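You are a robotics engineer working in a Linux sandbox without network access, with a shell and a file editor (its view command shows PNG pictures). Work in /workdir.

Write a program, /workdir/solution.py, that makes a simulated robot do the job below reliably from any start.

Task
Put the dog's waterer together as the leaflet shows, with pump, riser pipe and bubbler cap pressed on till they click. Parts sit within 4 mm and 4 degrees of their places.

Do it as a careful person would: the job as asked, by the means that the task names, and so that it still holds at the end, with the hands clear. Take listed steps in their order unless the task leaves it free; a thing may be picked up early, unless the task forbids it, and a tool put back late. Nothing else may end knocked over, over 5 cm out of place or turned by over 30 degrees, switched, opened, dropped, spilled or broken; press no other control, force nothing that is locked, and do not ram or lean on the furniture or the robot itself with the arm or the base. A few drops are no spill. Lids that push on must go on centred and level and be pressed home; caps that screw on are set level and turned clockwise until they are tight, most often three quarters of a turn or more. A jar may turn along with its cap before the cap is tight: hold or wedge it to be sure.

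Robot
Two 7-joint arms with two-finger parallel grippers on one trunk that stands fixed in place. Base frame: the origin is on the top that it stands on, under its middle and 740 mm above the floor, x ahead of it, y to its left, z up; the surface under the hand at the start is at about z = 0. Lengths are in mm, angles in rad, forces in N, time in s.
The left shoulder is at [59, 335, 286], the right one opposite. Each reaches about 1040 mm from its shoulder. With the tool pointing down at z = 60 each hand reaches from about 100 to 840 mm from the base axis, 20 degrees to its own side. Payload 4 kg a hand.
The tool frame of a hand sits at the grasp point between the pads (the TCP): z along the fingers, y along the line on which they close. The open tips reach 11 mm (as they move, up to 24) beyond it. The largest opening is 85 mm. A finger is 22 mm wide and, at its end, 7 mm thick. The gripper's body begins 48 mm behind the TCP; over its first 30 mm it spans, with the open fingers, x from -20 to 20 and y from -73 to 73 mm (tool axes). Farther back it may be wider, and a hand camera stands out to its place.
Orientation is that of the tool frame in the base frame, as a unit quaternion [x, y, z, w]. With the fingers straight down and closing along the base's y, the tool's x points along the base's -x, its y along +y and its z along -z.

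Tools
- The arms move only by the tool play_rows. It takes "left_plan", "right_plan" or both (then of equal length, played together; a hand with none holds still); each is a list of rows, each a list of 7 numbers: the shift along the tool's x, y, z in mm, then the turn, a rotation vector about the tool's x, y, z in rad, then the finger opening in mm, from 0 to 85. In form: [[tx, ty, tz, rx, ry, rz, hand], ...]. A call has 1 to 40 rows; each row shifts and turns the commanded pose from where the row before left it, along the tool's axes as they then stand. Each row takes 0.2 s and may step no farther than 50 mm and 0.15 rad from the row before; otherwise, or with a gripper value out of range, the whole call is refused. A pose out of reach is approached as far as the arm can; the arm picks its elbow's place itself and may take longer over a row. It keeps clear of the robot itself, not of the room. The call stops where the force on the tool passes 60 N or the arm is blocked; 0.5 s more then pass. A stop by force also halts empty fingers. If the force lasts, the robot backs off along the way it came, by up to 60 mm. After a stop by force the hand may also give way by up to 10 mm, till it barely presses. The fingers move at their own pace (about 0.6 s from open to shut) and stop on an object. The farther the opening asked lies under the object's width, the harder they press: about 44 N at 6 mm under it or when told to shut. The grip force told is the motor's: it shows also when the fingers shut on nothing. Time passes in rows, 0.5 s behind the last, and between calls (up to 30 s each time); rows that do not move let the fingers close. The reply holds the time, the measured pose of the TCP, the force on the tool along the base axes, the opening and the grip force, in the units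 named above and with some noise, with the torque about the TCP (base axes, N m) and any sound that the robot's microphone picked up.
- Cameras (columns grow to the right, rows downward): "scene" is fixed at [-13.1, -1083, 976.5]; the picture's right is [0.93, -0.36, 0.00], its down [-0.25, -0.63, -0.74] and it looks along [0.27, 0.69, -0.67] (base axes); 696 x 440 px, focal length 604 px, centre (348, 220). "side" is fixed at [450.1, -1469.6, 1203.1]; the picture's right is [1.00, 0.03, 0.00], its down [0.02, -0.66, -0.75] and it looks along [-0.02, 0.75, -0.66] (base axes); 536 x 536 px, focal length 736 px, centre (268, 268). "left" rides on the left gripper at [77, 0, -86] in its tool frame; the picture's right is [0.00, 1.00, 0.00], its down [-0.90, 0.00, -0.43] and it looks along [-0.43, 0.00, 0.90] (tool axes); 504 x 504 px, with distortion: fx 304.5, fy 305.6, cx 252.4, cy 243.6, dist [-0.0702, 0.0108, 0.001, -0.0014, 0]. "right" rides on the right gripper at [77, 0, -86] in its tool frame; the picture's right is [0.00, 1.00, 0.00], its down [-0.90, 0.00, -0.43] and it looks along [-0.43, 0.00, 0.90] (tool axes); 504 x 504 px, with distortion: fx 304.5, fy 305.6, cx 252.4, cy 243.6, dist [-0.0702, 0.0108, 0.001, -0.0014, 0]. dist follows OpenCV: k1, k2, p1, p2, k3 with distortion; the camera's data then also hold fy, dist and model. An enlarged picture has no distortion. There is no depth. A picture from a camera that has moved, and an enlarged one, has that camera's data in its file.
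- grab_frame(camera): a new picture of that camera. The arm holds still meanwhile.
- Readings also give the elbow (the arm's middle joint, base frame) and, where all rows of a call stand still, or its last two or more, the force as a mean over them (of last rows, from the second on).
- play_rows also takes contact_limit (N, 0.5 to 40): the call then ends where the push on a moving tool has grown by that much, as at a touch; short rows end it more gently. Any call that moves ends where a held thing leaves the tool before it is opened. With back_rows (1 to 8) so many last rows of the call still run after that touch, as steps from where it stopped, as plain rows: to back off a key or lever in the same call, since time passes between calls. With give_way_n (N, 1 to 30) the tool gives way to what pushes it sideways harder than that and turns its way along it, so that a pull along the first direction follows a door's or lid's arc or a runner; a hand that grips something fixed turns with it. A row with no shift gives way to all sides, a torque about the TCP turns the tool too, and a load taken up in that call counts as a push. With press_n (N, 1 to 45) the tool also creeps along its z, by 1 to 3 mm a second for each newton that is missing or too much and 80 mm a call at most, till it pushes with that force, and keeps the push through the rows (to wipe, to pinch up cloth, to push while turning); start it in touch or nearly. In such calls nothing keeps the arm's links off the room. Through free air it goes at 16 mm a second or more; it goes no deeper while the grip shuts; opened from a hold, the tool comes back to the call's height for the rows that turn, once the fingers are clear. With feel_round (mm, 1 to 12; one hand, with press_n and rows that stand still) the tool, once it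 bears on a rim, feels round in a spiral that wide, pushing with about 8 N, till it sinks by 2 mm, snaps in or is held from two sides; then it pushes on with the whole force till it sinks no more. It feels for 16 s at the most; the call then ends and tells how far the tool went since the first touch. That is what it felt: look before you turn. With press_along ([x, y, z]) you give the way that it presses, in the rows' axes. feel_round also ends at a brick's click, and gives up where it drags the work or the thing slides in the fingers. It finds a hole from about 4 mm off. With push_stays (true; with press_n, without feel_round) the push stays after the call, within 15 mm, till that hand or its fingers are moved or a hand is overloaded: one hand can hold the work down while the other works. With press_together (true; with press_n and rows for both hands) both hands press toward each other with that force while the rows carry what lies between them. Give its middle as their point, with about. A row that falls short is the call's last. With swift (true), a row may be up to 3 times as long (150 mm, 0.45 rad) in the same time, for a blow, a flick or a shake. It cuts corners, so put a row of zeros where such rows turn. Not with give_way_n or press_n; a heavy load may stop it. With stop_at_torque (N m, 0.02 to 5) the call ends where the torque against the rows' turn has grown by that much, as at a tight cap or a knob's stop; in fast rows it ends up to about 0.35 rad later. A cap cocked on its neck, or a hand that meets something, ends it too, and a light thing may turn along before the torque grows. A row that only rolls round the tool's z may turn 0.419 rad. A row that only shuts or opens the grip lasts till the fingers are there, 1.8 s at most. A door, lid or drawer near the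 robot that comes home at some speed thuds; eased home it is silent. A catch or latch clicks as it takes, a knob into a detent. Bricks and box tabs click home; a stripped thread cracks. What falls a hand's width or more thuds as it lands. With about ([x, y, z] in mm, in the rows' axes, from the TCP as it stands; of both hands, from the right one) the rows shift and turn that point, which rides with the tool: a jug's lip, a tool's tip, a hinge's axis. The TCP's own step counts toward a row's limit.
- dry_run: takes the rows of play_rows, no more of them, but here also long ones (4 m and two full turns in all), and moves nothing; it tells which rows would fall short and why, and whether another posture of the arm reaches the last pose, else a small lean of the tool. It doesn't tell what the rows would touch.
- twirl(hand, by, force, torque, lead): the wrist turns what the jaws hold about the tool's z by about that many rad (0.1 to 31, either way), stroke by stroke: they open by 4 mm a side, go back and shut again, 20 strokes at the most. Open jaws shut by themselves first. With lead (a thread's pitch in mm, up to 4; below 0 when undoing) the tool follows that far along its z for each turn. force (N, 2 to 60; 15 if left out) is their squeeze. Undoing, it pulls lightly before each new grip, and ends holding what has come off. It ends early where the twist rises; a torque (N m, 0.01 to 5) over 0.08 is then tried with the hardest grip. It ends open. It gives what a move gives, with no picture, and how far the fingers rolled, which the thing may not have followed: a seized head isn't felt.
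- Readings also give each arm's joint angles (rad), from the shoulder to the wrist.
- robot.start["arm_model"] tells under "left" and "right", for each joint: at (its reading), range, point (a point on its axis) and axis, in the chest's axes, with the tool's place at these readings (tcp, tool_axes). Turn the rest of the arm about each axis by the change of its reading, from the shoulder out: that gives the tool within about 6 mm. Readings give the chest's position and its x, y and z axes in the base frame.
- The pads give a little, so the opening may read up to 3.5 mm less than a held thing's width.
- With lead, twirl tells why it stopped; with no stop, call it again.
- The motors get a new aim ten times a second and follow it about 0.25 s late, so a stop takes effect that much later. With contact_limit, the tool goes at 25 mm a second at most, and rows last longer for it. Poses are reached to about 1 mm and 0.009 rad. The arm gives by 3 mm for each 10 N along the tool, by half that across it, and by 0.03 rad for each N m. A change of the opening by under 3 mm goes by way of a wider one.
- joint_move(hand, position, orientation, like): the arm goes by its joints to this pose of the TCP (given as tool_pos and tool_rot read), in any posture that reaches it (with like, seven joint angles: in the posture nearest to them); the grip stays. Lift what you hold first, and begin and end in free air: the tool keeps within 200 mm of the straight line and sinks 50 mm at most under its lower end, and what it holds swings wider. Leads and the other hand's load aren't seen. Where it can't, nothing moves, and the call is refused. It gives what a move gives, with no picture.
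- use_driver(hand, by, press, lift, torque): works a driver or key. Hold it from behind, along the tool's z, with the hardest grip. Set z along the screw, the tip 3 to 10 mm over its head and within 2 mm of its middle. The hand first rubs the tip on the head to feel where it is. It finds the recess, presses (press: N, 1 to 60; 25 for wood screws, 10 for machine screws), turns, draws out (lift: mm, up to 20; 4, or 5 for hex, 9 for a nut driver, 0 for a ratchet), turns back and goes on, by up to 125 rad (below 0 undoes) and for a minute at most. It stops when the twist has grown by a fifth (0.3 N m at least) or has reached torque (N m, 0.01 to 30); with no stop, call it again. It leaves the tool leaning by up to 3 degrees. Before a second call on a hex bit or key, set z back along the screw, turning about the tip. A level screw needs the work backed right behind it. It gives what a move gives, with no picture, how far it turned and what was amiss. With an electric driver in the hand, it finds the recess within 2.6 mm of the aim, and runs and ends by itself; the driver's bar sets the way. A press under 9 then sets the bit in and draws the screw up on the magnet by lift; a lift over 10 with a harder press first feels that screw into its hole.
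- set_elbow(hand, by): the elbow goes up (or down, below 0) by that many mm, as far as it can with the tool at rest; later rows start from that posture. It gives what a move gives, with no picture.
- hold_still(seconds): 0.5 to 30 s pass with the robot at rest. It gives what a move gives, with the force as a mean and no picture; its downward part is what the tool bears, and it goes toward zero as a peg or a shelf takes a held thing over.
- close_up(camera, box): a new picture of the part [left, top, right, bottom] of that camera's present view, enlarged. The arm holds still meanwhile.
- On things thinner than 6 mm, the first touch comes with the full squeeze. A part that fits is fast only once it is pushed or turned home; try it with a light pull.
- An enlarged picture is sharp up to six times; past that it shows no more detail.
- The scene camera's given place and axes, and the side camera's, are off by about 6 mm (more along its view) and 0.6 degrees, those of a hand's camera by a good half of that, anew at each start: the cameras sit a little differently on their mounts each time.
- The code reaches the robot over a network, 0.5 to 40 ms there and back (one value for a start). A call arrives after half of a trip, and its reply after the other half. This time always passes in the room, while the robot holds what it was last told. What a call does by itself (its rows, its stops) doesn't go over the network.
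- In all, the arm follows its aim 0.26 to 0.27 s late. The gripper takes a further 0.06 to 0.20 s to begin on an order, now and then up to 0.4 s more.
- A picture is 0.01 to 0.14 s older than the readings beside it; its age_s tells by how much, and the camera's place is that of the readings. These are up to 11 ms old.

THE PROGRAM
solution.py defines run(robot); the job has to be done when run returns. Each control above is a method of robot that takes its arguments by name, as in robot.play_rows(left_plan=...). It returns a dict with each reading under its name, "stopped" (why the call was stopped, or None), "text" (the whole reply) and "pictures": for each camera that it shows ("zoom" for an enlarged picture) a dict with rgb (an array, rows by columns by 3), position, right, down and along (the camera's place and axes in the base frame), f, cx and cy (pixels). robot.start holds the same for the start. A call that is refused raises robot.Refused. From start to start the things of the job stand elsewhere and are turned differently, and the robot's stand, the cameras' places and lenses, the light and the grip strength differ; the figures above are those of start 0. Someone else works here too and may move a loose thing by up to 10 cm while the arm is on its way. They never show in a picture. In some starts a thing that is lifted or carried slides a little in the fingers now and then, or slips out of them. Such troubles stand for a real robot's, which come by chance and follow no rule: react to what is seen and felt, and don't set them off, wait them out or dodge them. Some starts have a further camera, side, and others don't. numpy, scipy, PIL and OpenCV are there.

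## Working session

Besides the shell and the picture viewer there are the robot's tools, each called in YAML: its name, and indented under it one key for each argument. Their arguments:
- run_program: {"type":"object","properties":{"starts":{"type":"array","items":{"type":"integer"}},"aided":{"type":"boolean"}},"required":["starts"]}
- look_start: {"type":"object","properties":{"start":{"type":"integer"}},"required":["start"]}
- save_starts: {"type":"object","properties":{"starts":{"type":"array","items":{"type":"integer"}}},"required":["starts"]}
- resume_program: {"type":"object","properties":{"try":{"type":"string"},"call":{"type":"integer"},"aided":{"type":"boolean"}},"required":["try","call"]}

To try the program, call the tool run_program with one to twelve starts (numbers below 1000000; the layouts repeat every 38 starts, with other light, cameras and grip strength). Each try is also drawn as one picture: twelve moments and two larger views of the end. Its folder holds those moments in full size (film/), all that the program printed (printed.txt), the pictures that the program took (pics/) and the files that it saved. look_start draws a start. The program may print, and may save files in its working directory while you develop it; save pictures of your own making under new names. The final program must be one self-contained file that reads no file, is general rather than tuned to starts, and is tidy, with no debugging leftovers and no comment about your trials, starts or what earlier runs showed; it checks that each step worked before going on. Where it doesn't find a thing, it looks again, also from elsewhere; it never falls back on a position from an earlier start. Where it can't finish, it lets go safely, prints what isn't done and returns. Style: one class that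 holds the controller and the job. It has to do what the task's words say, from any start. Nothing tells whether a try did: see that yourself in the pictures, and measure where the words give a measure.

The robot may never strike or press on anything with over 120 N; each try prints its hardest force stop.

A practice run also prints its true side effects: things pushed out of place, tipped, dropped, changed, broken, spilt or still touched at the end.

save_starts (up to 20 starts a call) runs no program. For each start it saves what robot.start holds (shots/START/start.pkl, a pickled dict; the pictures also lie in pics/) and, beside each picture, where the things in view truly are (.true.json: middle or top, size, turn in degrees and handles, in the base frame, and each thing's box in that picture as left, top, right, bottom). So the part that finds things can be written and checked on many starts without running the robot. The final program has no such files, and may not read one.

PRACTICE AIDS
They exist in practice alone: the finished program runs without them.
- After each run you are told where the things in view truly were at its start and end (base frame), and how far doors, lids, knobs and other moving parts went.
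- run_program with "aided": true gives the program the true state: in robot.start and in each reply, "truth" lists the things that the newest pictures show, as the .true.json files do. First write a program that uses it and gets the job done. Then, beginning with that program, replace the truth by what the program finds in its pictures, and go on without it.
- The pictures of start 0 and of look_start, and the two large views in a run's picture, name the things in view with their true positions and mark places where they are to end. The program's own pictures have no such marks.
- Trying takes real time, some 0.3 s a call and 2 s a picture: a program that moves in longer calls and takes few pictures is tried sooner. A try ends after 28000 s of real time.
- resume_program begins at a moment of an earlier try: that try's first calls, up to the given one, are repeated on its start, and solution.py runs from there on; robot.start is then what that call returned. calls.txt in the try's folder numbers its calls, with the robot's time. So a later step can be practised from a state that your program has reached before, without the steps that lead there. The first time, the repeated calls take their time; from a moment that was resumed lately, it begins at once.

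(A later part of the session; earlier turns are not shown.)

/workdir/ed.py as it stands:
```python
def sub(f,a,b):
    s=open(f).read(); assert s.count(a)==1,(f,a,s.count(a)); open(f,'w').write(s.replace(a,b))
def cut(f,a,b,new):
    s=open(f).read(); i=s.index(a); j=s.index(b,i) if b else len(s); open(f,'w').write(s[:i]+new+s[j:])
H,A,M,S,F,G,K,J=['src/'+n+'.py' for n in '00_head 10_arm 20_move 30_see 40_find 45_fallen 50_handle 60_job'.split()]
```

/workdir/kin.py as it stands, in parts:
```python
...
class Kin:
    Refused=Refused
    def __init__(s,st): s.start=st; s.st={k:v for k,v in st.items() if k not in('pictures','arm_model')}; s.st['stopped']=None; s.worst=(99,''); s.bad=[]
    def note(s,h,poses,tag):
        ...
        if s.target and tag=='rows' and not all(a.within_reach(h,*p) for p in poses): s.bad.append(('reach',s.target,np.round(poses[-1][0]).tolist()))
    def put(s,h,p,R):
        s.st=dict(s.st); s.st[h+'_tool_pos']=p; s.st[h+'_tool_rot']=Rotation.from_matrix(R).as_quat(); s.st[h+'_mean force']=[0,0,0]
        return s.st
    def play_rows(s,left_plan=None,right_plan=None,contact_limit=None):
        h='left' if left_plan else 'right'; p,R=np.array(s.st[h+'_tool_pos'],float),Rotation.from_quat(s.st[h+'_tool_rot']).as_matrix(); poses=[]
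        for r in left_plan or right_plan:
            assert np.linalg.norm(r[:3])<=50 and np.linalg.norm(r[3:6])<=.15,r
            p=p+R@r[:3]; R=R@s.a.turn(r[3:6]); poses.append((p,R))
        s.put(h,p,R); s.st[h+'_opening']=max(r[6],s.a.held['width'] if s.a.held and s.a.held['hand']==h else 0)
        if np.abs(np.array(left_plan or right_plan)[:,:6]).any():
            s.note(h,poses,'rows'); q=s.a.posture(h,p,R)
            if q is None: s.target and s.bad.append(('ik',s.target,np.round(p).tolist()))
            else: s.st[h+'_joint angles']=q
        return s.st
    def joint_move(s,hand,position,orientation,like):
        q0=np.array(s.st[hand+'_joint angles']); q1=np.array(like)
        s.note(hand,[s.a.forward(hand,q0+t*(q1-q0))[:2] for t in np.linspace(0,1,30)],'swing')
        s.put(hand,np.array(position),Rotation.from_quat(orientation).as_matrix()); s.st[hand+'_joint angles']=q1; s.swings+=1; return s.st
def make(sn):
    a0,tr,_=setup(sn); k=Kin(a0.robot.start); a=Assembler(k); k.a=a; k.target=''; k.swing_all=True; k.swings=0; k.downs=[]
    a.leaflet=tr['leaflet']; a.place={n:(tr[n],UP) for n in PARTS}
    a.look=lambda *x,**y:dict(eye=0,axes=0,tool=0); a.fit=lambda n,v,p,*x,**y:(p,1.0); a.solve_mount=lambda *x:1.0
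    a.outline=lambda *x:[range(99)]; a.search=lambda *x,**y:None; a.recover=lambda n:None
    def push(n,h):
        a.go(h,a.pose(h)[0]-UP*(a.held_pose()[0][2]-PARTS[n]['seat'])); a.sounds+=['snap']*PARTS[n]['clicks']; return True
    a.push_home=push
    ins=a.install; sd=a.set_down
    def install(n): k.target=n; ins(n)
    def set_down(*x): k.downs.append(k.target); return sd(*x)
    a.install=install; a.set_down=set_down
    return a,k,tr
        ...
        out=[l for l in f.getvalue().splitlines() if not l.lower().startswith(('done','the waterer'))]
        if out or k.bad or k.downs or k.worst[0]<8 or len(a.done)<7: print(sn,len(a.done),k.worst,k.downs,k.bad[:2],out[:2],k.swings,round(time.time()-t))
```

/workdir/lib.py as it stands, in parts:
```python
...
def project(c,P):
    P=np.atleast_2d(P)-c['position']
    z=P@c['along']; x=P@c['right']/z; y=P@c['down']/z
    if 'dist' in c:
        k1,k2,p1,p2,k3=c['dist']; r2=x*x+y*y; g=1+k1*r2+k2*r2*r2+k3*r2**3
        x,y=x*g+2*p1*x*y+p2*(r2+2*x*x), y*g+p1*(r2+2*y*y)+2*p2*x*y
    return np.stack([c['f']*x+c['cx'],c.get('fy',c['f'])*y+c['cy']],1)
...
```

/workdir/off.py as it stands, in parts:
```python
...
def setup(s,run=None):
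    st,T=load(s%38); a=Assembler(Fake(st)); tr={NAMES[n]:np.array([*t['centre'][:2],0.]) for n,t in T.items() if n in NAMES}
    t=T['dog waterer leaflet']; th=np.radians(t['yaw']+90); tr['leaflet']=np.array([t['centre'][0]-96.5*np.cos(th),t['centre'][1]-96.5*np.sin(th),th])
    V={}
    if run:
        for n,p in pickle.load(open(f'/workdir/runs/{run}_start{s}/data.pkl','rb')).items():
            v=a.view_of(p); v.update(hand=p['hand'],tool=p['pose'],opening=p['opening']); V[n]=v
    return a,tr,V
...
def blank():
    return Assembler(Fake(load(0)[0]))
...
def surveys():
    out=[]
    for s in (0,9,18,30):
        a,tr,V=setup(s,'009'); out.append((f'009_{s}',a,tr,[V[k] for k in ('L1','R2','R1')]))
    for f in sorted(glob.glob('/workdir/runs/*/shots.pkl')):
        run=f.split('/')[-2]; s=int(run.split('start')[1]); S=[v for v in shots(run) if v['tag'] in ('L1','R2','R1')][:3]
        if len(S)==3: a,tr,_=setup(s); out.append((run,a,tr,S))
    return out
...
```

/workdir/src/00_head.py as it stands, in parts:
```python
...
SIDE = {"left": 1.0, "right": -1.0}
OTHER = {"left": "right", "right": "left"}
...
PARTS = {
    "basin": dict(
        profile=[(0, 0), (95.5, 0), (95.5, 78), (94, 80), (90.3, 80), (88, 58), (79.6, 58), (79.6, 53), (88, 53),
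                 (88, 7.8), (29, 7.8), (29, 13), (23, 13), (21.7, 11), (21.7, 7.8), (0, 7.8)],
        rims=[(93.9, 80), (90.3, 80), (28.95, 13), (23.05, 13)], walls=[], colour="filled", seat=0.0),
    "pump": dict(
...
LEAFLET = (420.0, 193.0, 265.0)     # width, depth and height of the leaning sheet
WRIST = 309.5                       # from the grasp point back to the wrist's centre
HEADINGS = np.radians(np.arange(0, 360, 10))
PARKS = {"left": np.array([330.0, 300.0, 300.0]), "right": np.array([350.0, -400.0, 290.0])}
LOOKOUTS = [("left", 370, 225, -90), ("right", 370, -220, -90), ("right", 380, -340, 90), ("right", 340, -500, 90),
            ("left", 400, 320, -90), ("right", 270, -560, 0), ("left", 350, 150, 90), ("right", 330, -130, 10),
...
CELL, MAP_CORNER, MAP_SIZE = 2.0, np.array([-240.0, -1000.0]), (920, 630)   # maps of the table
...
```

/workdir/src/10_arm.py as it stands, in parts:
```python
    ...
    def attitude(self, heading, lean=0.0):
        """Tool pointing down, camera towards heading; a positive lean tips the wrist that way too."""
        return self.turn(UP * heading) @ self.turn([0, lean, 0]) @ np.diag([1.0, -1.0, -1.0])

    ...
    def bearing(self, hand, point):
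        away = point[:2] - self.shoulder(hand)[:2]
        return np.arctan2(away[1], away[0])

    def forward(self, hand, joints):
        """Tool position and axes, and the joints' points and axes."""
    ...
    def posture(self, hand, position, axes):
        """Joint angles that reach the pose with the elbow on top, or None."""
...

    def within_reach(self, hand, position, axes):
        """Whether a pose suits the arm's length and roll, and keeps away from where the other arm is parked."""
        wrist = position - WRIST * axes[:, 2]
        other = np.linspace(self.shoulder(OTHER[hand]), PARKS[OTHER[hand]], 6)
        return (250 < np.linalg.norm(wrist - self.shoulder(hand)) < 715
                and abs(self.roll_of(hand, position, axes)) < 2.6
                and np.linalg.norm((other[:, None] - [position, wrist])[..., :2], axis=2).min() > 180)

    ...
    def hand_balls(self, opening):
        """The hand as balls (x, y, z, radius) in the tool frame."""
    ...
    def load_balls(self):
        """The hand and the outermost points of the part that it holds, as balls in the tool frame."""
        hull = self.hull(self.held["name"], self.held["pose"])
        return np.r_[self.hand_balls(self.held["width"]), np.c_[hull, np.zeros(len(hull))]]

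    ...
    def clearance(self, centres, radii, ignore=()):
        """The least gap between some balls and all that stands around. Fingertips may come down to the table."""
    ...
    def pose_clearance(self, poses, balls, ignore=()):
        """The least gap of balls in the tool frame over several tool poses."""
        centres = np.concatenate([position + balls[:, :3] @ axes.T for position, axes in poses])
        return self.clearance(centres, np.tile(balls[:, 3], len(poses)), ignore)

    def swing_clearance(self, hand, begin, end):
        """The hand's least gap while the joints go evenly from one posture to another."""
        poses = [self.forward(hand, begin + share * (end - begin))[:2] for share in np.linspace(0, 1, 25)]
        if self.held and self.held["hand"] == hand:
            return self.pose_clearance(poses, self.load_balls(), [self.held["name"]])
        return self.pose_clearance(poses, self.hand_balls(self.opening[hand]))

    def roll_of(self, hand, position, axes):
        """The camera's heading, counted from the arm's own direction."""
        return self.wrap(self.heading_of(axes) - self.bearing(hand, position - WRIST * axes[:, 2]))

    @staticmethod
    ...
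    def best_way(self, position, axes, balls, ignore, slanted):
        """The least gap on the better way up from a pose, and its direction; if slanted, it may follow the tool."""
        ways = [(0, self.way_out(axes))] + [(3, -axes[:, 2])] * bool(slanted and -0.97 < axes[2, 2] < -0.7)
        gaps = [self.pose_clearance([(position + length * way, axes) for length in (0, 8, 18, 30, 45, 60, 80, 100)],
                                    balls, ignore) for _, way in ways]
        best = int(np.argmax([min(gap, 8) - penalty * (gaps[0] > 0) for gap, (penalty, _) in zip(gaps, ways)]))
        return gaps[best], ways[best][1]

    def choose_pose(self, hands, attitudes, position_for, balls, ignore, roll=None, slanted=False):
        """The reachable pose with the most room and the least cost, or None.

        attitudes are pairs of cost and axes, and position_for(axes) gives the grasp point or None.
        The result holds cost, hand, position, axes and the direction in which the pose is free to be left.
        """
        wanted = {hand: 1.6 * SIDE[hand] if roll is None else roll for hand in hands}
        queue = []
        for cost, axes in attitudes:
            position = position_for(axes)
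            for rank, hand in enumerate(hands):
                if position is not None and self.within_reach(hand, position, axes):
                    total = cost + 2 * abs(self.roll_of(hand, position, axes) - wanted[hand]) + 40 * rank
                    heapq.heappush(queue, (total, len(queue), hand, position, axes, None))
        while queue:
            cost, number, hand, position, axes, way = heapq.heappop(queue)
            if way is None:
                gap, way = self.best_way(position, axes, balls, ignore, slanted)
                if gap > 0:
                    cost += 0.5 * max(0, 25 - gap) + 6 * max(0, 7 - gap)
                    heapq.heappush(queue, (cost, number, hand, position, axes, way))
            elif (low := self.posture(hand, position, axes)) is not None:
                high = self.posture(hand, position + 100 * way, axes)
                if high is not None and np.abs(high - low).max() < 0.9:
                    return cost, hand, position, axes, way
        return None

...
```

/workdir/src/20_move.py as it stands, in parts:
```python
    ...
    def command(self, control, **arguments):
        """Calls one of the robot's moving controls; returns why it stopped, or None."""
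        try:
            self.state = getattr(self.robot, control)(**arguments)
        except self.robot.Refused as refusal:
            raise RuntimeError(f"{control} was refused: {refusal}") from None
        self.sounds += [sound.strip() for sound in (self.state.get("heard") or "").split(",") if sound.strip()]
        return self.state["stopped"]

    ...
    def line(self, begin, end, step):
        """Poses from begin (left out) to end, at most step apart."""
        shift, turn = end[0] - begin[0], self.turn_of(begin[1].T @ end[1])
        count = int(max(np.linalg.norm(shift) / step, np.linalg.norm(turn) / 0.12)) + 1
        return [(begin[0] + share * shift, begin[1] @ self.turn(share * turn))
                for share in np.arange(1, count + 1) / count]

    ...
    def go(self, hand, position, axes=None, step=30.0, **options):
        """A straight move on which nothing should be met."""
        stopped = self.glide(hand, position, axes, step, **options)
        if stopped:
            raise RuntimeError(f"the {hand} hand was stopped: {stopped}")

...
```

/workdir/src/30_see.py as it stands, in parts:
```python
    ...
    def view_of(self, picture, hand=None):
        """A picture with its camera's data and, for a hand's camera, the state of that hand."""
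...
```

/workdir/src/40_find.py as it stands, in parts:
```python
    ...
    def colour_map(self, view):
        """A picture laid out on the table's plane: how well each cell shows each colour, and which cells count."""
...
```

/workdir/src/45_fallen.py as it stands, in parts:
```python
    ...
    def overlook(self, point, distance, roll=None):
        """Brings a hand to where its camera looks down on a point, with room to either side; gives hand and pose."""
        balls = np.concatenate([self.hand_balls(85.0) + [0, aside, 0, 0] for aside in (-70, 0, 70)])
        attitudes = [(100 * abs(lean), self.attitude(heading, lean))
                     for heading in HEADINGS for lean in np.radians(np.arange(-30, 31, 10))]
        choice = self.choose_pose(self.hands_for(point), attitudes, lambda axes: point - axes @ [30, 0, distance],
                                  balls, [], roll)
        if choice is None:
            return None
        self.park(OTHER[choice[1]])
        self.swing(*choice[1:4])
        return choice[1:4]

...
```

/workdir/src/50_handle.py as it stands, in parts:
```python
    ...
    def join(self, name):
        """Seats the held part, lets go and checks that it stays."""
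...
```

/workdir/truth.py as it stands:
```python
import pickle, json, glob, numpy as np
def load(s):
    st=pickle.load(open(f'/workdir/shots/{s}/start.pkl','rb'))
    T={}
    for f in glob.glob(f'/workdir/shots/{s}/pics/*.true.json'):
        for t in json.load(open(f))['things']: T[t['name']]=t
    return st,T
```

```bash
cd /workdir; export OMP_NUM_THREADS=1 OPENBLAS_NUM_THREADS=1; cat > w1.py <<'EOF'
from off import *
S=surveys(); seen={}; ims=[]
for run,a,tr,V in S:
    s=int(run.split('start')[1]) if 'start' in run else int(run.split('_')[1])
    if s%38 in seen: continue
    m=a.colour_map(V[0]); w=m['wood']; ok=m['seen']
    ys=MAP_CORNER[1]+CELL*np.arange(MAP_SIZE[0]); xs=MAP_CORNER[0]+CELL*np.arange(MAP_SIZE[1])
    res=[]
    for x0 in (180,300,420,540):
        c=(xs>x0)&(xs<x0+100)
        prof=((2*w-1)*ok)[:,c].sum(1); cum=np.cumsum(prof*(ys>340)); res.append(ys[cum.argmax()])
    seen[s%38]=res
    ims.append((s%38,m['rgb'][620:900,100:560][::-1,:,::-1].astype(np.uint8).copy()))
for k in sorted(seen): print(k,seen[k])
ims.sort(key=lambda x:x[0]); out=[]
for k,im in ims:
    im=cv2.resize(im,(276,168)); cv2.putText(im,str(k),(5,20),0,.6,(0,0,255),2); out.append(im)
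while len(out)%6: out.append(out[0]*0)
cv2.imwrite('v/a.png',np.vstack([np.hstack(out[i:i+6]) for i in range(0,len(out),6)]))
EOF
python w1.py
```

```text
0 [np.float64(568.0), np.float64(568.0), np.float64(348.0), np.float64(394.0)]
1 [np.float64(532.0), np.float64(526.0), np.float64(-1000.0), np.float64(390.0)]
2 [np.float64(570.0), np.float64(570.0), np.float64(370.0), np.float64(402.0)]
3 [np.float64(576.0), np.float64(578.0), np.float64(576.0), np.float64(394.0)]
4 [np.float64(382.0), np.float64(370.0), np.float64(572.0), np.float64(398.0)]
5 [np.float64(470.0), np.float64(468.0), np.float64(468.0), np.float64(398.0)]
6 [np.float64(610.0), np.float64(610.0), np.float64(410.0), np.float64(398.0)]
7 [np.float64(474.0), np.float64(472.0), np.float64(472.0), np.float64(418.0)]
8 [np.float64(570.0), np.float64(370.0), np.float64(568.0), np.float64(414.0)]
9 [np.float64(474.0), np.float64(468.0), np.float64(468.0), np.float64(394.0)]
10 [np.float64(470.0), np.float64(468.0), np.float64(468.0), np.float64(414.0)]
13 [np.float64(524.0), np.float64(524.0), np.float64(522.0), np.float64(410.0)]
14 [np.float64(434.0), np.float64(418.0), np.float64(614.0), np.float64(-1000.0)]
18 [np.float64(424.0), np.float64(422.0), np.float64(420.0), np.float64(398.0)]
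20 [np.float64(420.0), np.float64(420.0), np.float64(420.0), np.float64(414.0)]
23 [np.float64(614.0), np.float64(614.0), np.float64(390.0), np.float64(406.0)]
24 [np.float64(572.0), np.float64(572.0), np.float64(348.0), np.float64(414.0)]
25 [np.float64(520.0), np.float64(518.0), np.float64(518.0), np.float64(410.0)]
26 [np.float64(582.0), np.float64(580.0), np.float64(574.0), np.float64(344.0)]
27 [np.float64(548.0), np.float64(538.0), np.float64(548.0), np.float64(406.0)]
28 [np.float64(536.0), np.float64(520.0), np.float64(524.0), np.float64(418.0)]
29 [np.float64(626.0), np.float64(626.0), np.float64(626.0), np.float64(414.0)]
30 [np.float64(574.0), np.float64(578.0), np.float64(576.0), np.float64(398.0)]
31 [np.float64(584.0), np.float64(584.0), np.float64(362.0), np.float64(410.0)]
32 [np.float64(578.0), np.float64(356.0), np.float64(576.0), np.float64(414.0)]
33 [np.float64(474.0), np.float64(472.0), np.float64(472.0), np.float64(414.0)]
34 [np.float64(536.0), np.float64(520.0), np.float64(-1000.0), np.float64(410.0)]
35 [np.float64(574.0), np.float64(576.0), np.float64(-1000.0), np.float64(414.0)]
36 [np.float64(572.0), np.float64(572.0), np.float64(568.0), np.float64(358.0)]
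37 [np.float64(424.0), np.float64(422.0), np.float64(422.0), np.float64(410.0)]
```

View /workdir/v/a.png

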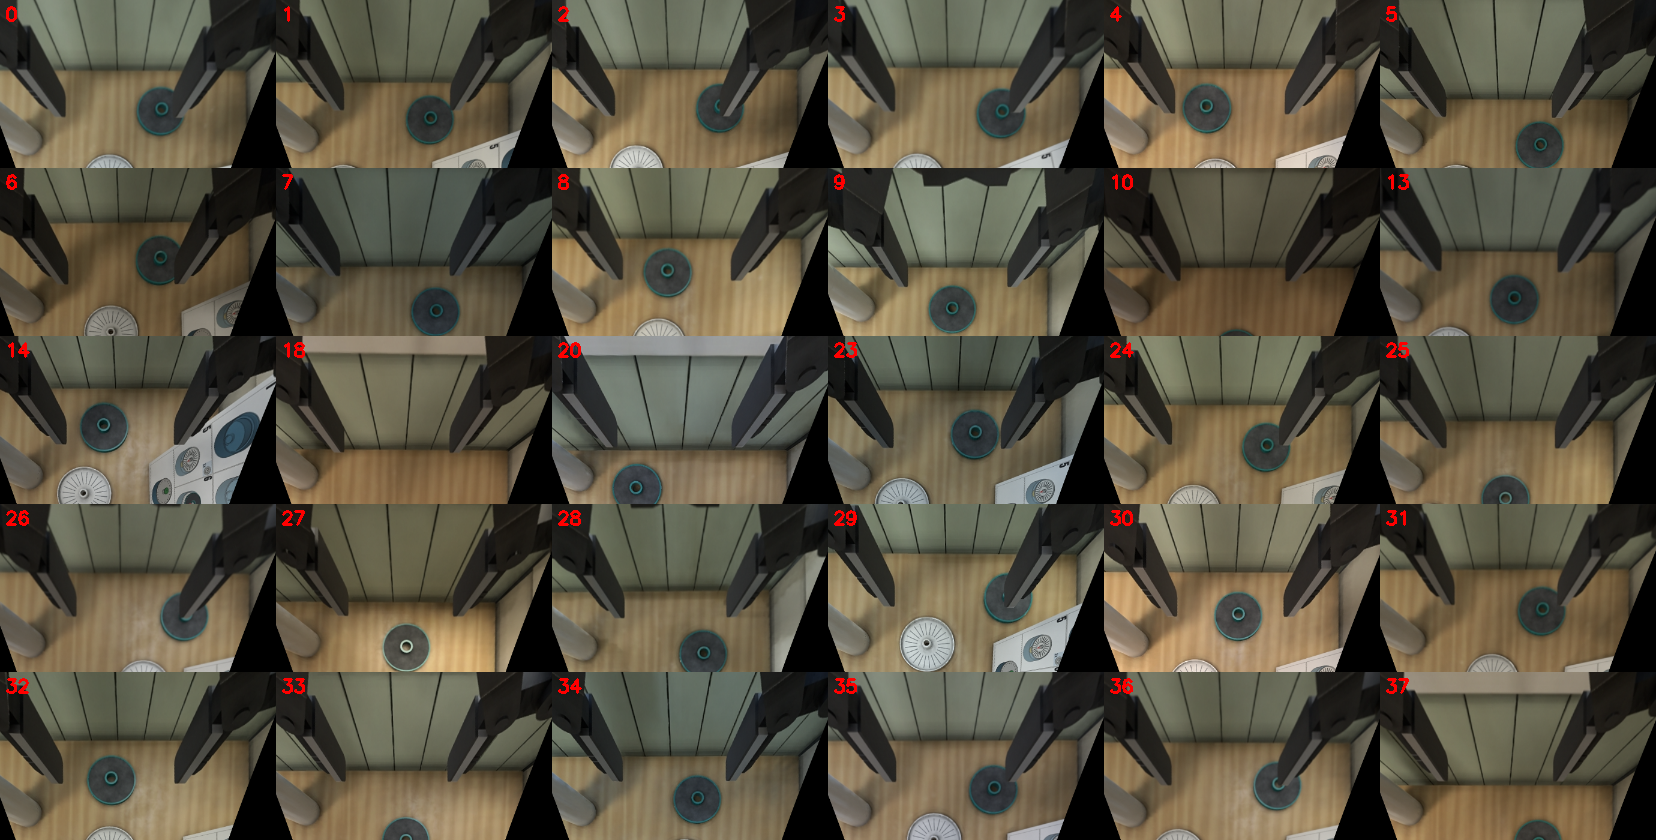

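```bash
cd /workdir; export OMP_NUM_THREADS=1 OPENBLAS_NUM_THREADS=1; cat > w2.py <<'EOF'
from off import *
import re
WALL={}
for s in range(38):
    a,tr,_=setup(s); st=a.robot.start
    print(s,'basin',tr['basin'][:2],'filter',tr['filter'][:2],'tray',tr['tray'][:2],'leaf',tr['leaflet'],'elbow',st['left_elbow'],'tool',st['left_tool_pos'])
EOF
python w2.py; grep -n "left_elbow: \[4[0-9]\.[0-9], 4" runs/036_start110/full.txt | head -3; python - <<'EOF'
import re
t=open('/workdir/runs/036_start110/full.txt').read()
for m in re.finditer(r'^(\d+) (\w+) time_s.*?left_tool_pos: (\[.*?\]).*?left_joint angles: (\[.*?\]).*?left_elbow: (\[.*?\])',t,re.S|re.M):
    e=eval(m[5])
    if e[1]>360 and e[0]<150: print(m[1],m[2],m[3],m[4],m[5])
EOF
```

```text
0 basin [350. -17.] filter [499. 428.] tray [330. 195.] leaf [561.63   0.95   0.05] elbow [201.8, 350.9, 683.7] tool [432.4, 156.3, 288.2]
1 basin [257. -70.] filter [473. 390.] tray [192. 154.] leaf [481.5  42.    0. ] elbow [231.0, 148.9, 625.2] tool [455.4, -61.7, 367.2]
2 basin [407. -63.] filter [526. 435.] tray [251. 223.] leaf [558.03  16.91   0.1 ] elbow [215.2, 334.6, 675.5] tool [437.5, 141.6, 259.7]
3 basin [337. -21.] filter [529. 415.] tray [260. 194.] leaf [513.61  13.94   0.21] elbow [214.0, 284.5, 676.6] tool [452.5, 81.0, 330.5]
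4 basin [369. -28.] filter [301. 433.] tray [329. 180.] leaf [524.5  58.    0. ] elbow [224.3, 305.4, 671.7] tool [448.5, 101.0, 281.8]
5 basin [ 381. -123.] filter [493. 312.] tray [221. 159.] leaf [548.44 -53.43   0.14] elbow [219.5, 241.5, 665.2] tool [458.2, 39.4, 368.1]
6 basin [368.  31.] filter [490. 486.] tray [331. 249.] leaf [565.51 107.32   0.02] elbow [108.3, 360.6, 704.9] tool [395.6, 234.1, 358.1]
7 basin [ 350. -130.] filter [495. 315.] tray [319.  94.] leaf [ 488.03 -119.09    0.1 ] elbow [304.5, 193.8, 599.6] tool [543.2, -11.8, 289.9]
8 basin [225. -21.] filter [343. 450.] tray [314. 210.] leaf [521.44  15.43  -0.14] elbow [168.3, 335.9, 693.6] tool [428.1, 168.0, 335.1]
9 basin [ 257. -124.] filter [367. 324.] tray [202. 104.] leaf [454.87 -57.41   0.09] elbow [231.3, 166.4, 633.6] tool [457.4, -46.8, 368.1]
10 basin [ 367. -133.] filter [396. 182.] tray [165. 138.] leaf [568.51 -78.68   0.02] elbow [261.6, 169.1, 617.7] tool [453.7, -73.9, 367.1]
11 basin [ 216. -122.] filter [403. 361.] tray [256. 113.] leaf [ 451.74 -105.73    0.07] elbow [237.9, 145.8, 617.6] tool [453.7, -75.1, 368.2]
12 basin [ 335. -133.] filter [448. 339.] tray [340. 102.] leaf [577.5 -60.    0. ] elbow [306.6, 191.9, 596.4] tool [543.2, -15.0, 282.1]
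13 basin [337. -64.] filter [408. 357.] tray [200. 178.] leaf [526.51 -11.68   0.02] elbow [211.3, 283.7, 678.3] tool [452.1, 83.1, 357.7]
14 basin [259.   5.] filter [310. 484.] tray [246. 267.] leaf [461.51 158.32   0.02] elbow [191.3, 349.1, 683.6] tool [431.7, 158.4, 307.5]
15 basin [336. -31.] filter [497. 431.] tray [310. 210.] leaf [561.51  59.32   0.02] elbow [208.9, 271.4, 674.8] tool [454.1, 72.2, 367.3]
16 basin [ 215. -141.] filter [307. 327.] tray [192.  86.] leaf [394.97 -38.24  -0.17] elbow [234.4, 164.1, 627.5] tool [456.6, -55.9, 367.2]
17 basin [ 353. -130.] filter [362. 331.] tray [365. 117.] leaf [577.5 -60.    0. ] elbow [214.5, 232.3, 662.7] tool [458.8, 31.1, 368.6]
18 basin [ 329. -177.] filter [484. 121.] tray [182.  99.] leaf [ 502.63 -224.95   -0.05] elbow [238.5, 155.7, 623.2] tool [454.6, -68.9, 367.2]
19 basin [304. -21.] filter [613. 379.] tray [377. 191.] leaf [572.56  -2.37   0.03] elbow [200.0, 317.2, 683.6] tool [441.4, 128.9, 304.8]
20 basin [ 366. -159.] filter [249. 291.] tray [385.  54.] leaf [505.56 -37.63  -0.03] elbow [227.1, 222.0, 655.4] tool [459.5, 8.1, 368.1]
21 basin [ 280. -132.] filter [305. 319.] tray [298.  86.] leaf [517.03  47.09  -0.1 ] elbow [304.0, 176.7, 588.3] tool [542.3, -30.6, 284.5]
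22 basin [321. -28.] filter [544. 343.] tray [302. 242.] leaf [556.51  19.68  -0.02] elbow [167.4, 343.3, 692.9] tool [428.3, 167.0, 362.5]
23 basin [213.   9.] filter [450. 467.] tray [213. 234.] leaf [513.51  92.68  -0.02] elbow [215.7, 243.5, 667.4] tool [490.3, 375.4, 281.6]
24 basin [368. -10.] filter [500. 424.] tray [262. 211.] leaf [538.74  78.73  -0.07] elbow [254.2, 394.8, 656.7] tool [499.6, 213.7, 260.9]
25 basin [276. -73.] filter [379. 257.] tray [129. 154.] leaf [509.56 -33.63  -0.03] elbow [234.5, 157.3, 628.8] tool [455.8, -60.3, 367.3]
26 basin [350. -30.] filter [568. 421.] tray [433. 187.] leaf [565.51  41.68  -0.02] elbow [228.5, 294.6, 670.0] tool [451.2, 87.7, 281.0]
27 basin [ 231. -136.] filter [392. 314.] tray [174. 118.] leaf [439.74 -53.73   0.07] elbow [228.0, 161.3, 633.0] tool [457.2, -46.4, 367.3]
28 basin [238. -75.] filter [462. 301.] tray [186. 144.] leaf [438.97 -70.76   0.17] elbow [238.9, 211.3, 649.0] tool [459.7, -9.9, 368.3]
29 basin [358.  17.] filter [558. 470.] tray [296. 318.] leaf [502.56 113.37  -0.03] elbow [268.3, 447.4, 631.4] tool [493.9, 227.3, 295.5]
30 basin [314. -61.] filter [402. 418.] tray [263. 187.] leaf [527.5  40.    0. ] elbow [191.2, 345.0, 685.6] tool [433.1, 154.1, 310.4]
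31 basin [296. -19.] filter [494. 426.] tray [330. 195.] leaf [561.63  33.05  -0.05] elbow [224.1, 301.1, 672.5] tool [449.9, 94.9, 284.0]
32 basin [365. -14.] filter [336. 433.] tray [330. 195.] leaf [570.51  40.32   0.02] elbow [176.6, 340.3, 691.8] tool [428.9, 165.9, 312.8]
33 basin [ 403. -120.] filter [394. 231.] tray [171. 121.] leaf [550.74 -70.73   0.07] elbow [226.4, 162.2, 632.3] tool [457.4, -46.5, 368.4]
34 basin [360. -80.] filter [444. 369.] tray [401. 149.] leaf [570.56 -91.37   0.03] elbow [212.1, 251.4, 669.6] tool [456.4, 56.9, 368.0]
35 basin [389. -41.] filter [507. 401.] tray [315. 236.] leaf [548.51  47.68  -0.02] elbow [230.6, 299.0, 670.1] tool [449.7, 95.6, 265.2]
36 basin [374. -59.] filter [539. 420.] tray [214. 188.] leaf [557.63  44.05  -0.05] elbow [227.2, 200.1, 649.1] tool [459.6, -12.2, 367.3]
37 basin [ 280. -147.] filter [486. 222.] tray [173. 123.] leaf [ 465.56 -114.37    0.03] elbow [278.8, 174.3, 610.6] tool [450.9, -89.9, 271.5]
5236:left_elbow: [43.8, 431.8, 695.6]
5257:left_elbow: [43.8, 431.8, 695.6]
5280:left_elbow: [43.8, 431.8, 695.6]
336 joint_move [61.5, 180.7, 179.3] [1.452, -0.202, -0.086, 2.499, -0.017, 0.845, -0.304] [55.6, 414.0, 696.7]
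337 play_rows [-4.8, 157.0, 180.9] [1.541, -0.108, -0.34, 2.419, -0.049, 0.824, -0.625] [61.9, 378.9, 703.3]
338 play_rows [-4.4, 156.8, 180.7] [1.539, -0.11, -0.335, 2.421, -0.052, 0.82, -0.618] [61.9, 378.9, 703.3]
340 play_rows [-4.4, 156.8, 180.7] [1.539, -0.11, -0.335, 2.421, -0.052, 0.822, -0.618] [61.9, 378.9, 703.3]
342 play_rows [127.2, 203.1, 181.5] [1.353, -0.241, 0.22, 2.513, 0.063, 0.864, 0.042] [43.8, 431.8, 695.6]
343 play_rows [127.1, 203.1, 181.4] [1.353, -0.241, 0.211, 2.513, 0.068, 0.864, 0.03] [43.8, 431.8, 695.6]
345 play_rows [127.1, 203.1, 181.5] [1.353, -0.241, 0.211, 2.513, 0.068, 0.864, 0.03] [43.8, 431.8, 695.6]
```

```bash
cd /workdir; export OMP_NUM_THREADS=1 OPENBLAS_NUM_THREADS=1; cat > w3.py <<'EOF'
from off import *
import json
a=blank()
def V(f):
    d=json.load(open(f+'.json')); d['rgb']=cv2.imread(f+'.png')[:,:,::-1].copy(); return a.view_of(d)
R='runs/038_start324/pics/'
vs=[V(R+n) for n in ('006_left','232_left','242_left','228_left')]+[V('runs/039_start324/pics/231_scene')]
rows=[]
for Y in (400,420,440):
    X,Z=np.meshgrid(np.arange(-200,700,2.),np.arange(560,-60,-2.)); P=np.dstack([X,X*0+Y,Z]); r=[]
    for v in (vs[0],vs[1],vs[4]):
        u=a.project(v,P).astype(np.float32); im=cv2.remap(v['rgb'][:,:,::-1].copy(),u[...,0],u[...,1],cv2.INTER_LINEAR)
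        for z in range(0,560,100): cv2.line(im,(0,(560-z)//2),(12,(560-z)//2),(0,0,255)); cv2.putText(im,str(z),(14,(560-z)//2+4),0,.35,(0,0,255))
        for x in range(-200,700,100): cv2.putText(im,'|'+str(x),((x+200)//2,305),0,.3,(0,0,255))
        r.append(im)
    rows.append(np.hstack(r))
cv2.imwrite('v/a.png',np.vstack(rows))
EOF
python w3.py
```

```text
(no output)
```

View /workdir/v/a.png

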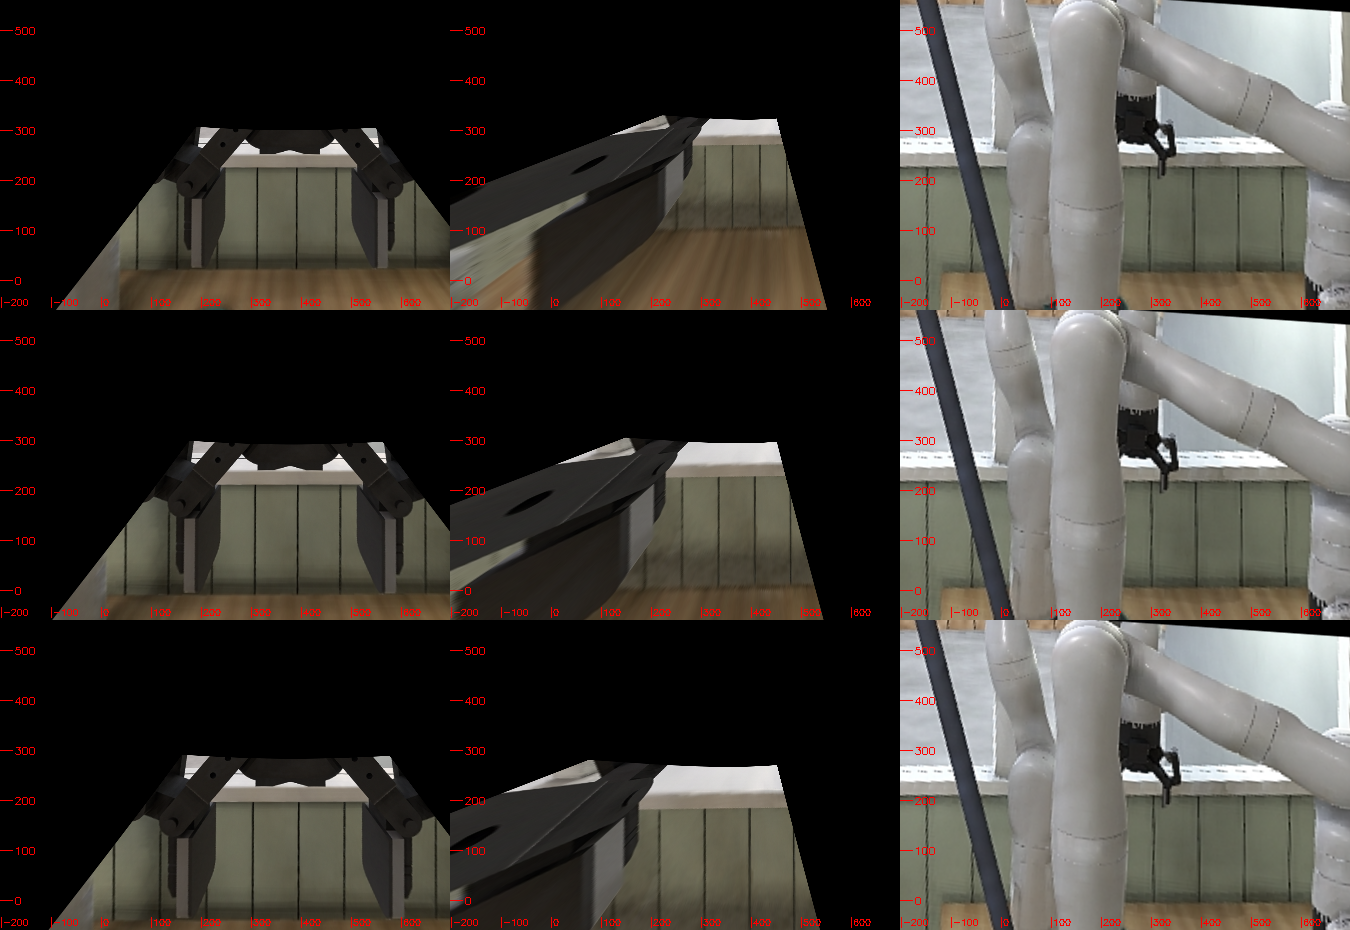

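```bash
cd /workdir; export OMP_NUM_THREADS=1 OPENBLAS_NUM_THREADS=1; cat > e1.py <<'EOF'
from ed import *
sub(H,'''WRIST = 309.5                       # from the grasp point back to the wrist's centre
''','''WRIST = 309.5                       # from the grasp point back to the wrist's centre
UPPER_ARM, FOREARM = 421.0, 314.5   # lengths of the arm's long links
ELBOW = 65.0                        # radius of the elbow
''')
sub(A,'''    def within_reach(self, hand, position, axes):
        """Whether a pose suits the arm's length and roll, and keeps away from where the other arm is parked."""
        wrist = position - WRIST * axes[:, 2]
        other = np.linspace(self.shoulder(OTHER[hand]), PARKS[OTHER[hand]], 6)
        return (250 < np.linalg.norm(wrist - self.shoulder(hand)) < 715
                and abs(self.roll_of(hand, position, axes)) < 2.6
''','''    def elbow_free(self, hand, position, axes):
        """Whether the elbow, which tips backward when the hand is near the shoulder, keeps off the left wall."""
        wrist, shoulder = position - WRIST * axes[:, 2], self.shoulder(hand)
        span = np.linalg.norm(wrist - shoulder)
        spread = np.arccos(min((UPPER_ARM ** 2 + span ** 2 - FOREARM ** 2) / (2 * UPPER_ARM * span), 1))
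        ahead = UPPER_ARM * np.cos(np.arcsin((wrist - shoulder)[2] / span) + spread)
        return shoulder[1] + ahead * np.sin(self.bearing(hand, wrist)) < max(self.walls[1] - ELBOW - 20, wrist[1])

    def within_reach(self, hand, position, axes):
        """Whether a pose suits the arm's length, roll and elbow, and keeps away from where the other arm is parked."""
        wrist = position - WRIST * axes[:, 2]
        other = np.linspace(self.shoulder(OTHER[hand]), PARKS[OTHER[hand]], 6)
        return (250 < np.linalg.norm(wrist - self.shoulder(hand)) < 715
                and abs(self.roll_of(hand, position, axes)) < 2.6 and self.elbow_free(hand, position, axes)
''')
cut(A,'    def swing_clearance(','    def roll_of(','''    def swing_clearance(self, hand, begin, end):
        """The least gap of hand and elbow while the joints go evenly from one posture to another."""
        steps = [self.forward(hand, begin + share * (end - begin)) for share in np.linspace(0, 1, 25)]
        poses, elbows = [step[:2] for step in steps], np.array([step[2][3] for step in steps])
        if self.held and self.held["hand"] == hand:
            gap = self.pose_clearance(poses, self.load_balls(), [self.held["name"]])
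        else:
            gap = self.pose_clearance(poses, self.hand_balls(self.opening[hand]))
        return min(gap, self.clearance(elbows, np.full(len(elbows), ELBOW)))

''')
sub(A,'''balls, ignore, roll=None, slanted=False):
        """The reachable pose with the most room and the least cost, or None.

        attitudes are pairs of cost and axes, and position_for(axes) gives the grasp point or None.
''','''balls, ignore, roll=None, slanted=False, leeway=0.0):
        """The reachable pose with the most room and the least cost, or None.

        attitudes are pairs of cost and axes, and position_for(axes) gives the grasp point or None.
        With leeway, the hand is to go that far to either side of the pose instead of rising from it.
''')
sub(A,'''        wanted = {hand: 1.6 * SIDE[hand] if roll is None else roll for hand in hands}
        queue = []
''','''        wanted = {hand: 1.6 * SIDE[hand] if roll is None else roll for hand in hands}
        balls = np.concatenate([balls + [0, aside, 0, 0] for aside in {-leeway, 0, leeway}])
        queue = []
''')
sub(A,'''                gap, way = self.best_way(position, axes, balls, ignore, slanted)
                if gap > 0:
''','''                gap, way = self.best_way(position, axes, balls, ignore, slanted)
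                shifts = [side * leeway * axes[:, 1] for side in (-1, 1)] if leeway else [100 * way]
                if gap > 0 and all(self.elbow_free(hand, position + shift, axes) for shift in shifts):
''')
sub(G,'''        balls = np.concatenate([self.hand_balls(85.0) + [0, aside, 0, 0] for aside in (-70, 0, 70)])
''','')
sub(G,'''                                  balls, [], roll)
''','''                                  self.hand_balls(85.0), [], roll, leeway=70.0)
''')
sub(M,'''        self.sounds += [sound''','''        for line in self.state["text"].splitlines():
            if "leant on" in line:
                print(f"Warning: {line}.")
        self.sounds += [sound''')
EOF
python e1.py; sed -i "s/s.st\['stopped'\]=None;/s.st['stopped']=None; s.st['text']=''; s.elb=(0,'');/" kin.py; cat kin2.py; cat kin.out | head -20; nproc
```

```text
from kin import *
from multiprocessing import Pool
import io,contextlib
REST={'pump':[(45,0),(120,90),(181,142)],'pipe':[(22,0),(181,94.5)],'cap':[(35,0),(85,55),(181,180)],'ring':[(65,0),(115,90),(181,180)]}
def pose_at(a,n,xy,tilt,az,floor=0):
    t=np.radians(tilt); ax=np.array([np.sin(t)*np.cos(az),np.sin(t)*np.sin(az),np.cos(t)]); f=np.r_[xy,0]-ax*PARTS[n]['height']/2
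    return f+UP*(floor-a.hull(n,(f,ax))[:,2].min()),ax
def one(i):
    cv2.setNumThreads(1); rng=np.random.default_rng(i); sn=i%38; a,k,tr=make(sn); n=['pump','pipe','cap','pipe','pump','cap','ring'][i%7]
    for name, (foot, _) in a.place.items(): a.walls = np.maximum(a.walls, foot[:2] + PARTS[name]["radius"] + [45, 10])
    for o in ORDER[:ORDER.index(n)]: a.done.append(o); a.place[o]=(tr['basin']+UP*PARTS[o]['seat'],UP); a.sounds+=['snap']*PARTS[o]['clicks']
    for h in SIDE: k.put(h,PARKS[h],a.attitude(SIDE[h]*np.pi/2)); k.st[h+'_joint angles']=a.posture(h,PARKS[h],a.attitude(SIDE[h]*np.pi/2))
    a.state=k.st; inb=MODE=='basin'
    for _ in range(999):
        tilt=rng.choice({'pump':[90,90,90,142] if not inb else [0,90],'pipe':[94.5] if not inb else [0,94.5,94.5],'cap':[180,180,55],'ring':[90] if not inb else [0]}[n]); az=rng.uniform(0,6.28)
        f=rng.choice([0,0,rng.uniform()]); xy=(tr[n]*(1-f)+tr['basin']*f)[:2]+rng.normal(0,45,2); floor=0
        if inb: xy=tr['basin'][:2]+rng.uniform(-75,75,2); floor=7.8 if n!='cap' else 79.5
        p=pose_at(a,n,xy,tilt,az,floor); H=a.hull(n,p)
        if a.clearance(H,np.zeros(len(H)),[n])>(-.6 if inb else 0) and (not inb or np.hypot(*(xy-tr['basin'][:2]))<75) and a.support_gap(n,p)>-1.2: break
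    a.place[n]=p; hist=[tilt]; leans=[]
    def recover(n):
        if dragged:
            dragged.pop()
            if leans.count(9999)>3: raise RuntimeError('drags')
            return
        f,ax=a.place[n]; t=np.degrees(np.arccos(ax[2])); hist.append(round(t))
        if len(hist)>5 or out.getvalue(): raise RuntimeError('giving up')
        a.place[n]=pose_at(a,n,a.middle(n,(f,ax))[:2],next(r for l,r in REST[n] if t<l),np.arctan2(ax[1],ax[0]))
    a.recover=recover; t=time.time(); out=io.StringIO(); ok=True
    sf=a.set_fingers; band=[0]; cg=a.choose_grip; dragged=[]
    def choose_grip(n,*k):
        b,o,c=cg(n,*k); g=a.best_way(c[2],c[3],a.hand_balls(o),[n],True)[0]; band[0]=PARTS[n]['bands'].index(b)+10*int(np.ceil(max(-g,0))); return b,o,c
    a.choose_grip=choose_grip
    def set_fingers(h,o):
        if a.held and o<a.held['width']: leans.append(round(np.degrees(a.lean_of(a.pose(h)[1])))+1000*band[0])
        sf(h,o)
    a.set_fingers=set_fingers
    with contextlib.redirect_stdout(out):
        try: a.install(n)
        except RuntimeError as e: ok=False
    return ok,f"{i} {n} {xy.round().tolist()} r{np.hypot(*(xy-tr['basin'][:2])):.0f} {np.array(hist).tolist()} leans {leans} worst {k.worst[:2]} {k.bad[:1]} {out.getvalue()[:60].strip()} {time.time()-t:.0f}s",len(hist)>3 or max(leans+[0])>9999
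MODE=sys.argv[1]
if __name__=='__main__':
    n=m=0
    with Pool() as P:
        for ok,s,odd in P.imap(one,range(int(sys.argv[2]),int(sys.argv[3]))):
            n+=ok; m+=1
            if not ok or odd or m<3: print(ok,s,flush=True)
    print(n,m)
1 7 (-10.8, 'rows', '', 'right', [410.0, -520.0, 285.0]) [] [] [] 19 11
2 7 (10.0, 'rows', 'filter', 'left', [526.0, 435.0, 162.0]) ['pump'] [] [] 21 13
9 7 (15.8, 'rows', 'cap', 'right', [257.0, -124.0, 158.0]) ['pump'] [] [] 21 12
13 7 (10.0, 'rows', 'filter', 'left', [408.0, 357.0, 162.0]) ['ring'] [] [] 21 12
16 7 (-1.9, 'swing', '', 'right', [378.0, -338.0, 295.0]) [] [] [] 22 13
20 7 (15.8, 'rows', 'cap', 'right', [366.0, -159.0, 158.0]) ['ring'] [] [] 21 13
27 7 (-22.7, 'rows', '', 'right', [410.0, -559.0, 285.0]) [] [] [] 20 12
30 7 (10.0, 'rows', 'filter', 'left', [402.0, 418.0, 162.0]) ['cap'] [] [] 21 11
36 7 (10.0, 'rows', 'filter', 'left', [539.0, 420.0, 162.0]) ['cap'] [] [] 21 12
1
```

```bash
cd /workdir; export OMP_NUM_THREADS=1 OPENBLAS_NUM_THREADS=1; python - <<'EOF'
from ed import *
sub('kin.py',"            else: s.st[h+'_joint angles']=q\n","            else: s.st[h+'_joint angles']=q\n            if h=='left':\n                for pp in poses[::3]:\n                    q=s.a.posture(h,*pp)\n                    if q is not None: s.elbow(q,'rows')\n")
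sub('kin.py',"        s.put(hand,np.array(position),","        if hand=='left':\n            for t in np.linspace(0,1,20): s.elbow(q0+t*(q1-q0),'swing')\n        s.put(hand,np.array(position),")
sub('kin.py',"    def put(s,h,p,R):","    def elbow(s,q,tag):\n        e=s.a.forward('left',q)[2][3]; v=round(e[1]-s.a.walls[1]+430)\n        if v>s.elb[0] and e[0]<150: s.elb=(v,tag,s.target,e.round().tolist())\n    def put(s,h,p,R):")
sub('kin.py',"a.search=lambda *x,**y:None;","a.search=lambda *x,**y:None;")
sub('kin.py',"or len(a.done)<7: print(sn,len(a.done),k.worst,","or len(a.done)<7 or k.elb[0]>346: print(sn,len(a.done),k.elb,k.worst,")
EOF
time python kin.py > kin.new; cat kin.new
```

```text
1 7 (339, 'swing', '', [45.0, 339.0, 706.0]) (-10.8, 'rows', '', 'right', [410.0, -520.0, 285.0]) [] [] [] 19 3
2 7 (338, 'swing', '', [43.0, 338.0, 706.0]) (10.0, 'rows', 'filter', 'left', [526.0, 435.0, 162.0]) ['pump'] [] [] 21 3
6 7 (359, 'swing', '', [109.0, 359.0, 703.0]) (10.0, 'rows', 'filter', 'left', [490.0, 486.0, 162.0]) [] [] [] 20 3
9 7 (338, 'swing', '', [42.0, 338.0, 706.0]) (15.8, 'rows', 'cap', 'right', [257.0, -124.0, 158.0]) ['pump'] [] [] 21 3
13 7 (338, 'swing', '', [49.0, 338.0, 706.0]) (10.0, 'rows', 'filter', 'left', [408.0, 357.0, 162.0]) ['ring'] [] [] 21 3
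16 7 (339, 'swing', '', [42.0, 339.0, 706.0]) (-1.9, 'swing', '', 'right', [378.0, -338.0, 295.0]) [] [] [] 22 3
20 7 (338, 'swing', '', [46.0, 338.0, 706.0]) (15.8, 'rows', 'cap', 'right', [366.0, -159.0, 158.0]) ['ring'] [] [] 21 3
27 7 (339, 'swing', '', [42.0, 339.0, 706.0]) (-22.7, 'rows', '', 'right', [410.0, -559.0, 285.0]) [] [] [] 20 3
30 7 (338, 'swing', '', [47.0, 338.0, 706.0]) (10.0, 'rows', 'filter', 'left', [402.0, 418.0, 162.0]) ['cap'] [] [] 21 3
36 7 (338, 'swing', '', [42.0, 338.0, 706.0]) (10.0, 'rows', 'filter', 'left', [539.0, 420.0, 162.0]) ['cap'] [] [] 21 3
real	1m43.978s
user	1m43.471s
sys	0m0.247s
```

```bash
cd /workdir; export OMP_NUM_THREADS=1 OPENBLAS_NUM_THREADS=1; cat > w4.py <<'EOF'
from kin import *
for sn in (20,):
  for free in (True,False):
    print('layout',sn,'old' if free else 'new')
    for dist,z in ((165,15),(290,0)):
      a,k,tr=make(sn); k.target='filter'
      for name, (foot, _) in a.place.items(): a.walls = np.maximum(a.walls, foot[:2] + PARTS[name]["radius"] + [45, 10])
      if free: a.elbow_free=lambda *x:True
      for y in range(400,-121,-65):
        row=[]
        for x in range(-20,561,64):
            for h in SIDE: k.put(h,PARKS[h],a.attitude(SIDE[h]*np.pi/2)); k.st[h+'_joint angles']=a.posture(h,PARKS[h],a.attitude(SIDE[h]*np.pi/2))
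            a.state=k.st; k.elb=(0,'')
            if min(np.hypot(x-60,y-330)-60,np.hypot(x+10,y)-70)<0: row.append('   ##'); continue
            try:
                v=a.overlook(np.array([x,y,z*1.]),dist)
                if v and dist==165:
                    for s in (70,-70): a.go(v[0],v[1]+s*v[2][:,1],v[2])
                row.append('    -' if v is None else ' %s%3d'%(v[0][0],k.elb[0]))
            except RuntimeError as e: row.append('  ERR')
        print('%4d'%y,''.join(row))
      print()
EOF
time python w4.py
```

```text
layout 20 old
 400     -    -    - l338 l338 l338 l338 l338 l338 l338
 335  l341   ##   ## l339 l338 l339 l338 l338 l338 l338
 270  l374 l349 l340 l358 l363 l344 l338 l338 l338 l338
 205  l374 l386 l371 l388 l369 l338 l338 l338 l338 l338
 140  l372 l375 l383 l378 l341 l338 l338 l338 l338 l338
  75  l342 l345 l341 l340 l339 l338 l338 l338 l338 l338
  10    ##   ## l339 l339 l338 l338 l338 l338 l338 l338
 -55    ## r  0 r  0 r  0 r  0 r  0 r  0 r  0 r  0 r  0
-120  r  0 r  0 r  0 r  0 r  0 r  0 r  0 r  0 r  0 r  0

 400  l346 l341 l344 l354 l360 l346 l338 l338 l338 l338
 335  l377   ##   ## l392 l350 l341 l338 l338 l338 l338
 270  l385 l495 l521 l434 l381 l353 l338 l338 l338 l338
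 205  l470 l541 l527 l430 l386 l348 l338 l338 l338 l338
 140  l402 l426 l423 l402 l363 l340 l338 l338 l338 l338
  75  l354 l371 l366 l350 l341 l339 l338 l338 l338 l338
  10    ##   ## l341 l340 l339 l338 l338 l338 l338 l338
 -55    ## r  0 r  0 r  0 r  0 r  0 r  0 r  0 r  0 r  0
-120  r  0 r  0 r  0 r  0 r  0 r  0 r  0 r  0 r  0 r  0

layout 20 new
 400     -    -    - l338 l338 l338 l338 l338 l338 l338
 335  l341   ##   ## l339 l338 l339 l338 l338 l338 l338
 270  l345 l349 l340 l338 l340 l344 l338 l338 l338 l338
 205  l345 l341 l339 l341 l344 l338 l338 l338 l338 l338
 140  l342 l343 l341 l340 l339 l338 l338 l338 l338 l338
  75  l341 l341 l340 l339 l339 l338 l338 l338 l338 l338
  10    ##   ## l339 l339 l338 l338 l338 l338 l338 l338
 -55    ## r  0 r  0 r  0 r  0 r  0 r  0 r  0 r  0 r  0
-120  r  0 r  0 r  0 r  0 r  0 r  0 r  0 r  0 r  0 r  0

 400  l346 l341 l340 l338 l339 l338 l338 l338 l338 l338
 335  l344   ##   ## l339 l339 l341 l338 l338 l338 l338
 270  l341 l338 l349 l338 l346 l341 l338 l338 l338 l338
 205  l344 l343 l348 l349 l348 l339 l338 l338 l338 l338
 140  l345 l341 l344 l341 l340 l339 l338 l338 l338 l338
  75  l342 l341 l341 l340 l340 l339 l338 l338 l338 l338
  10    ##   ## l340 l340 l339 l338 l338 l338 l338 l338
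 -55    ## r  0 r  0 r  0 r  0 r  0 r  0 r  0 r  0 r  0
-120  r  0 r  0 r  0 r  0 r  0 r  0 r  0 r  0 r  0 r  0

real	0m18.378s
user	0m18.301s
sys	0m0.048s
```

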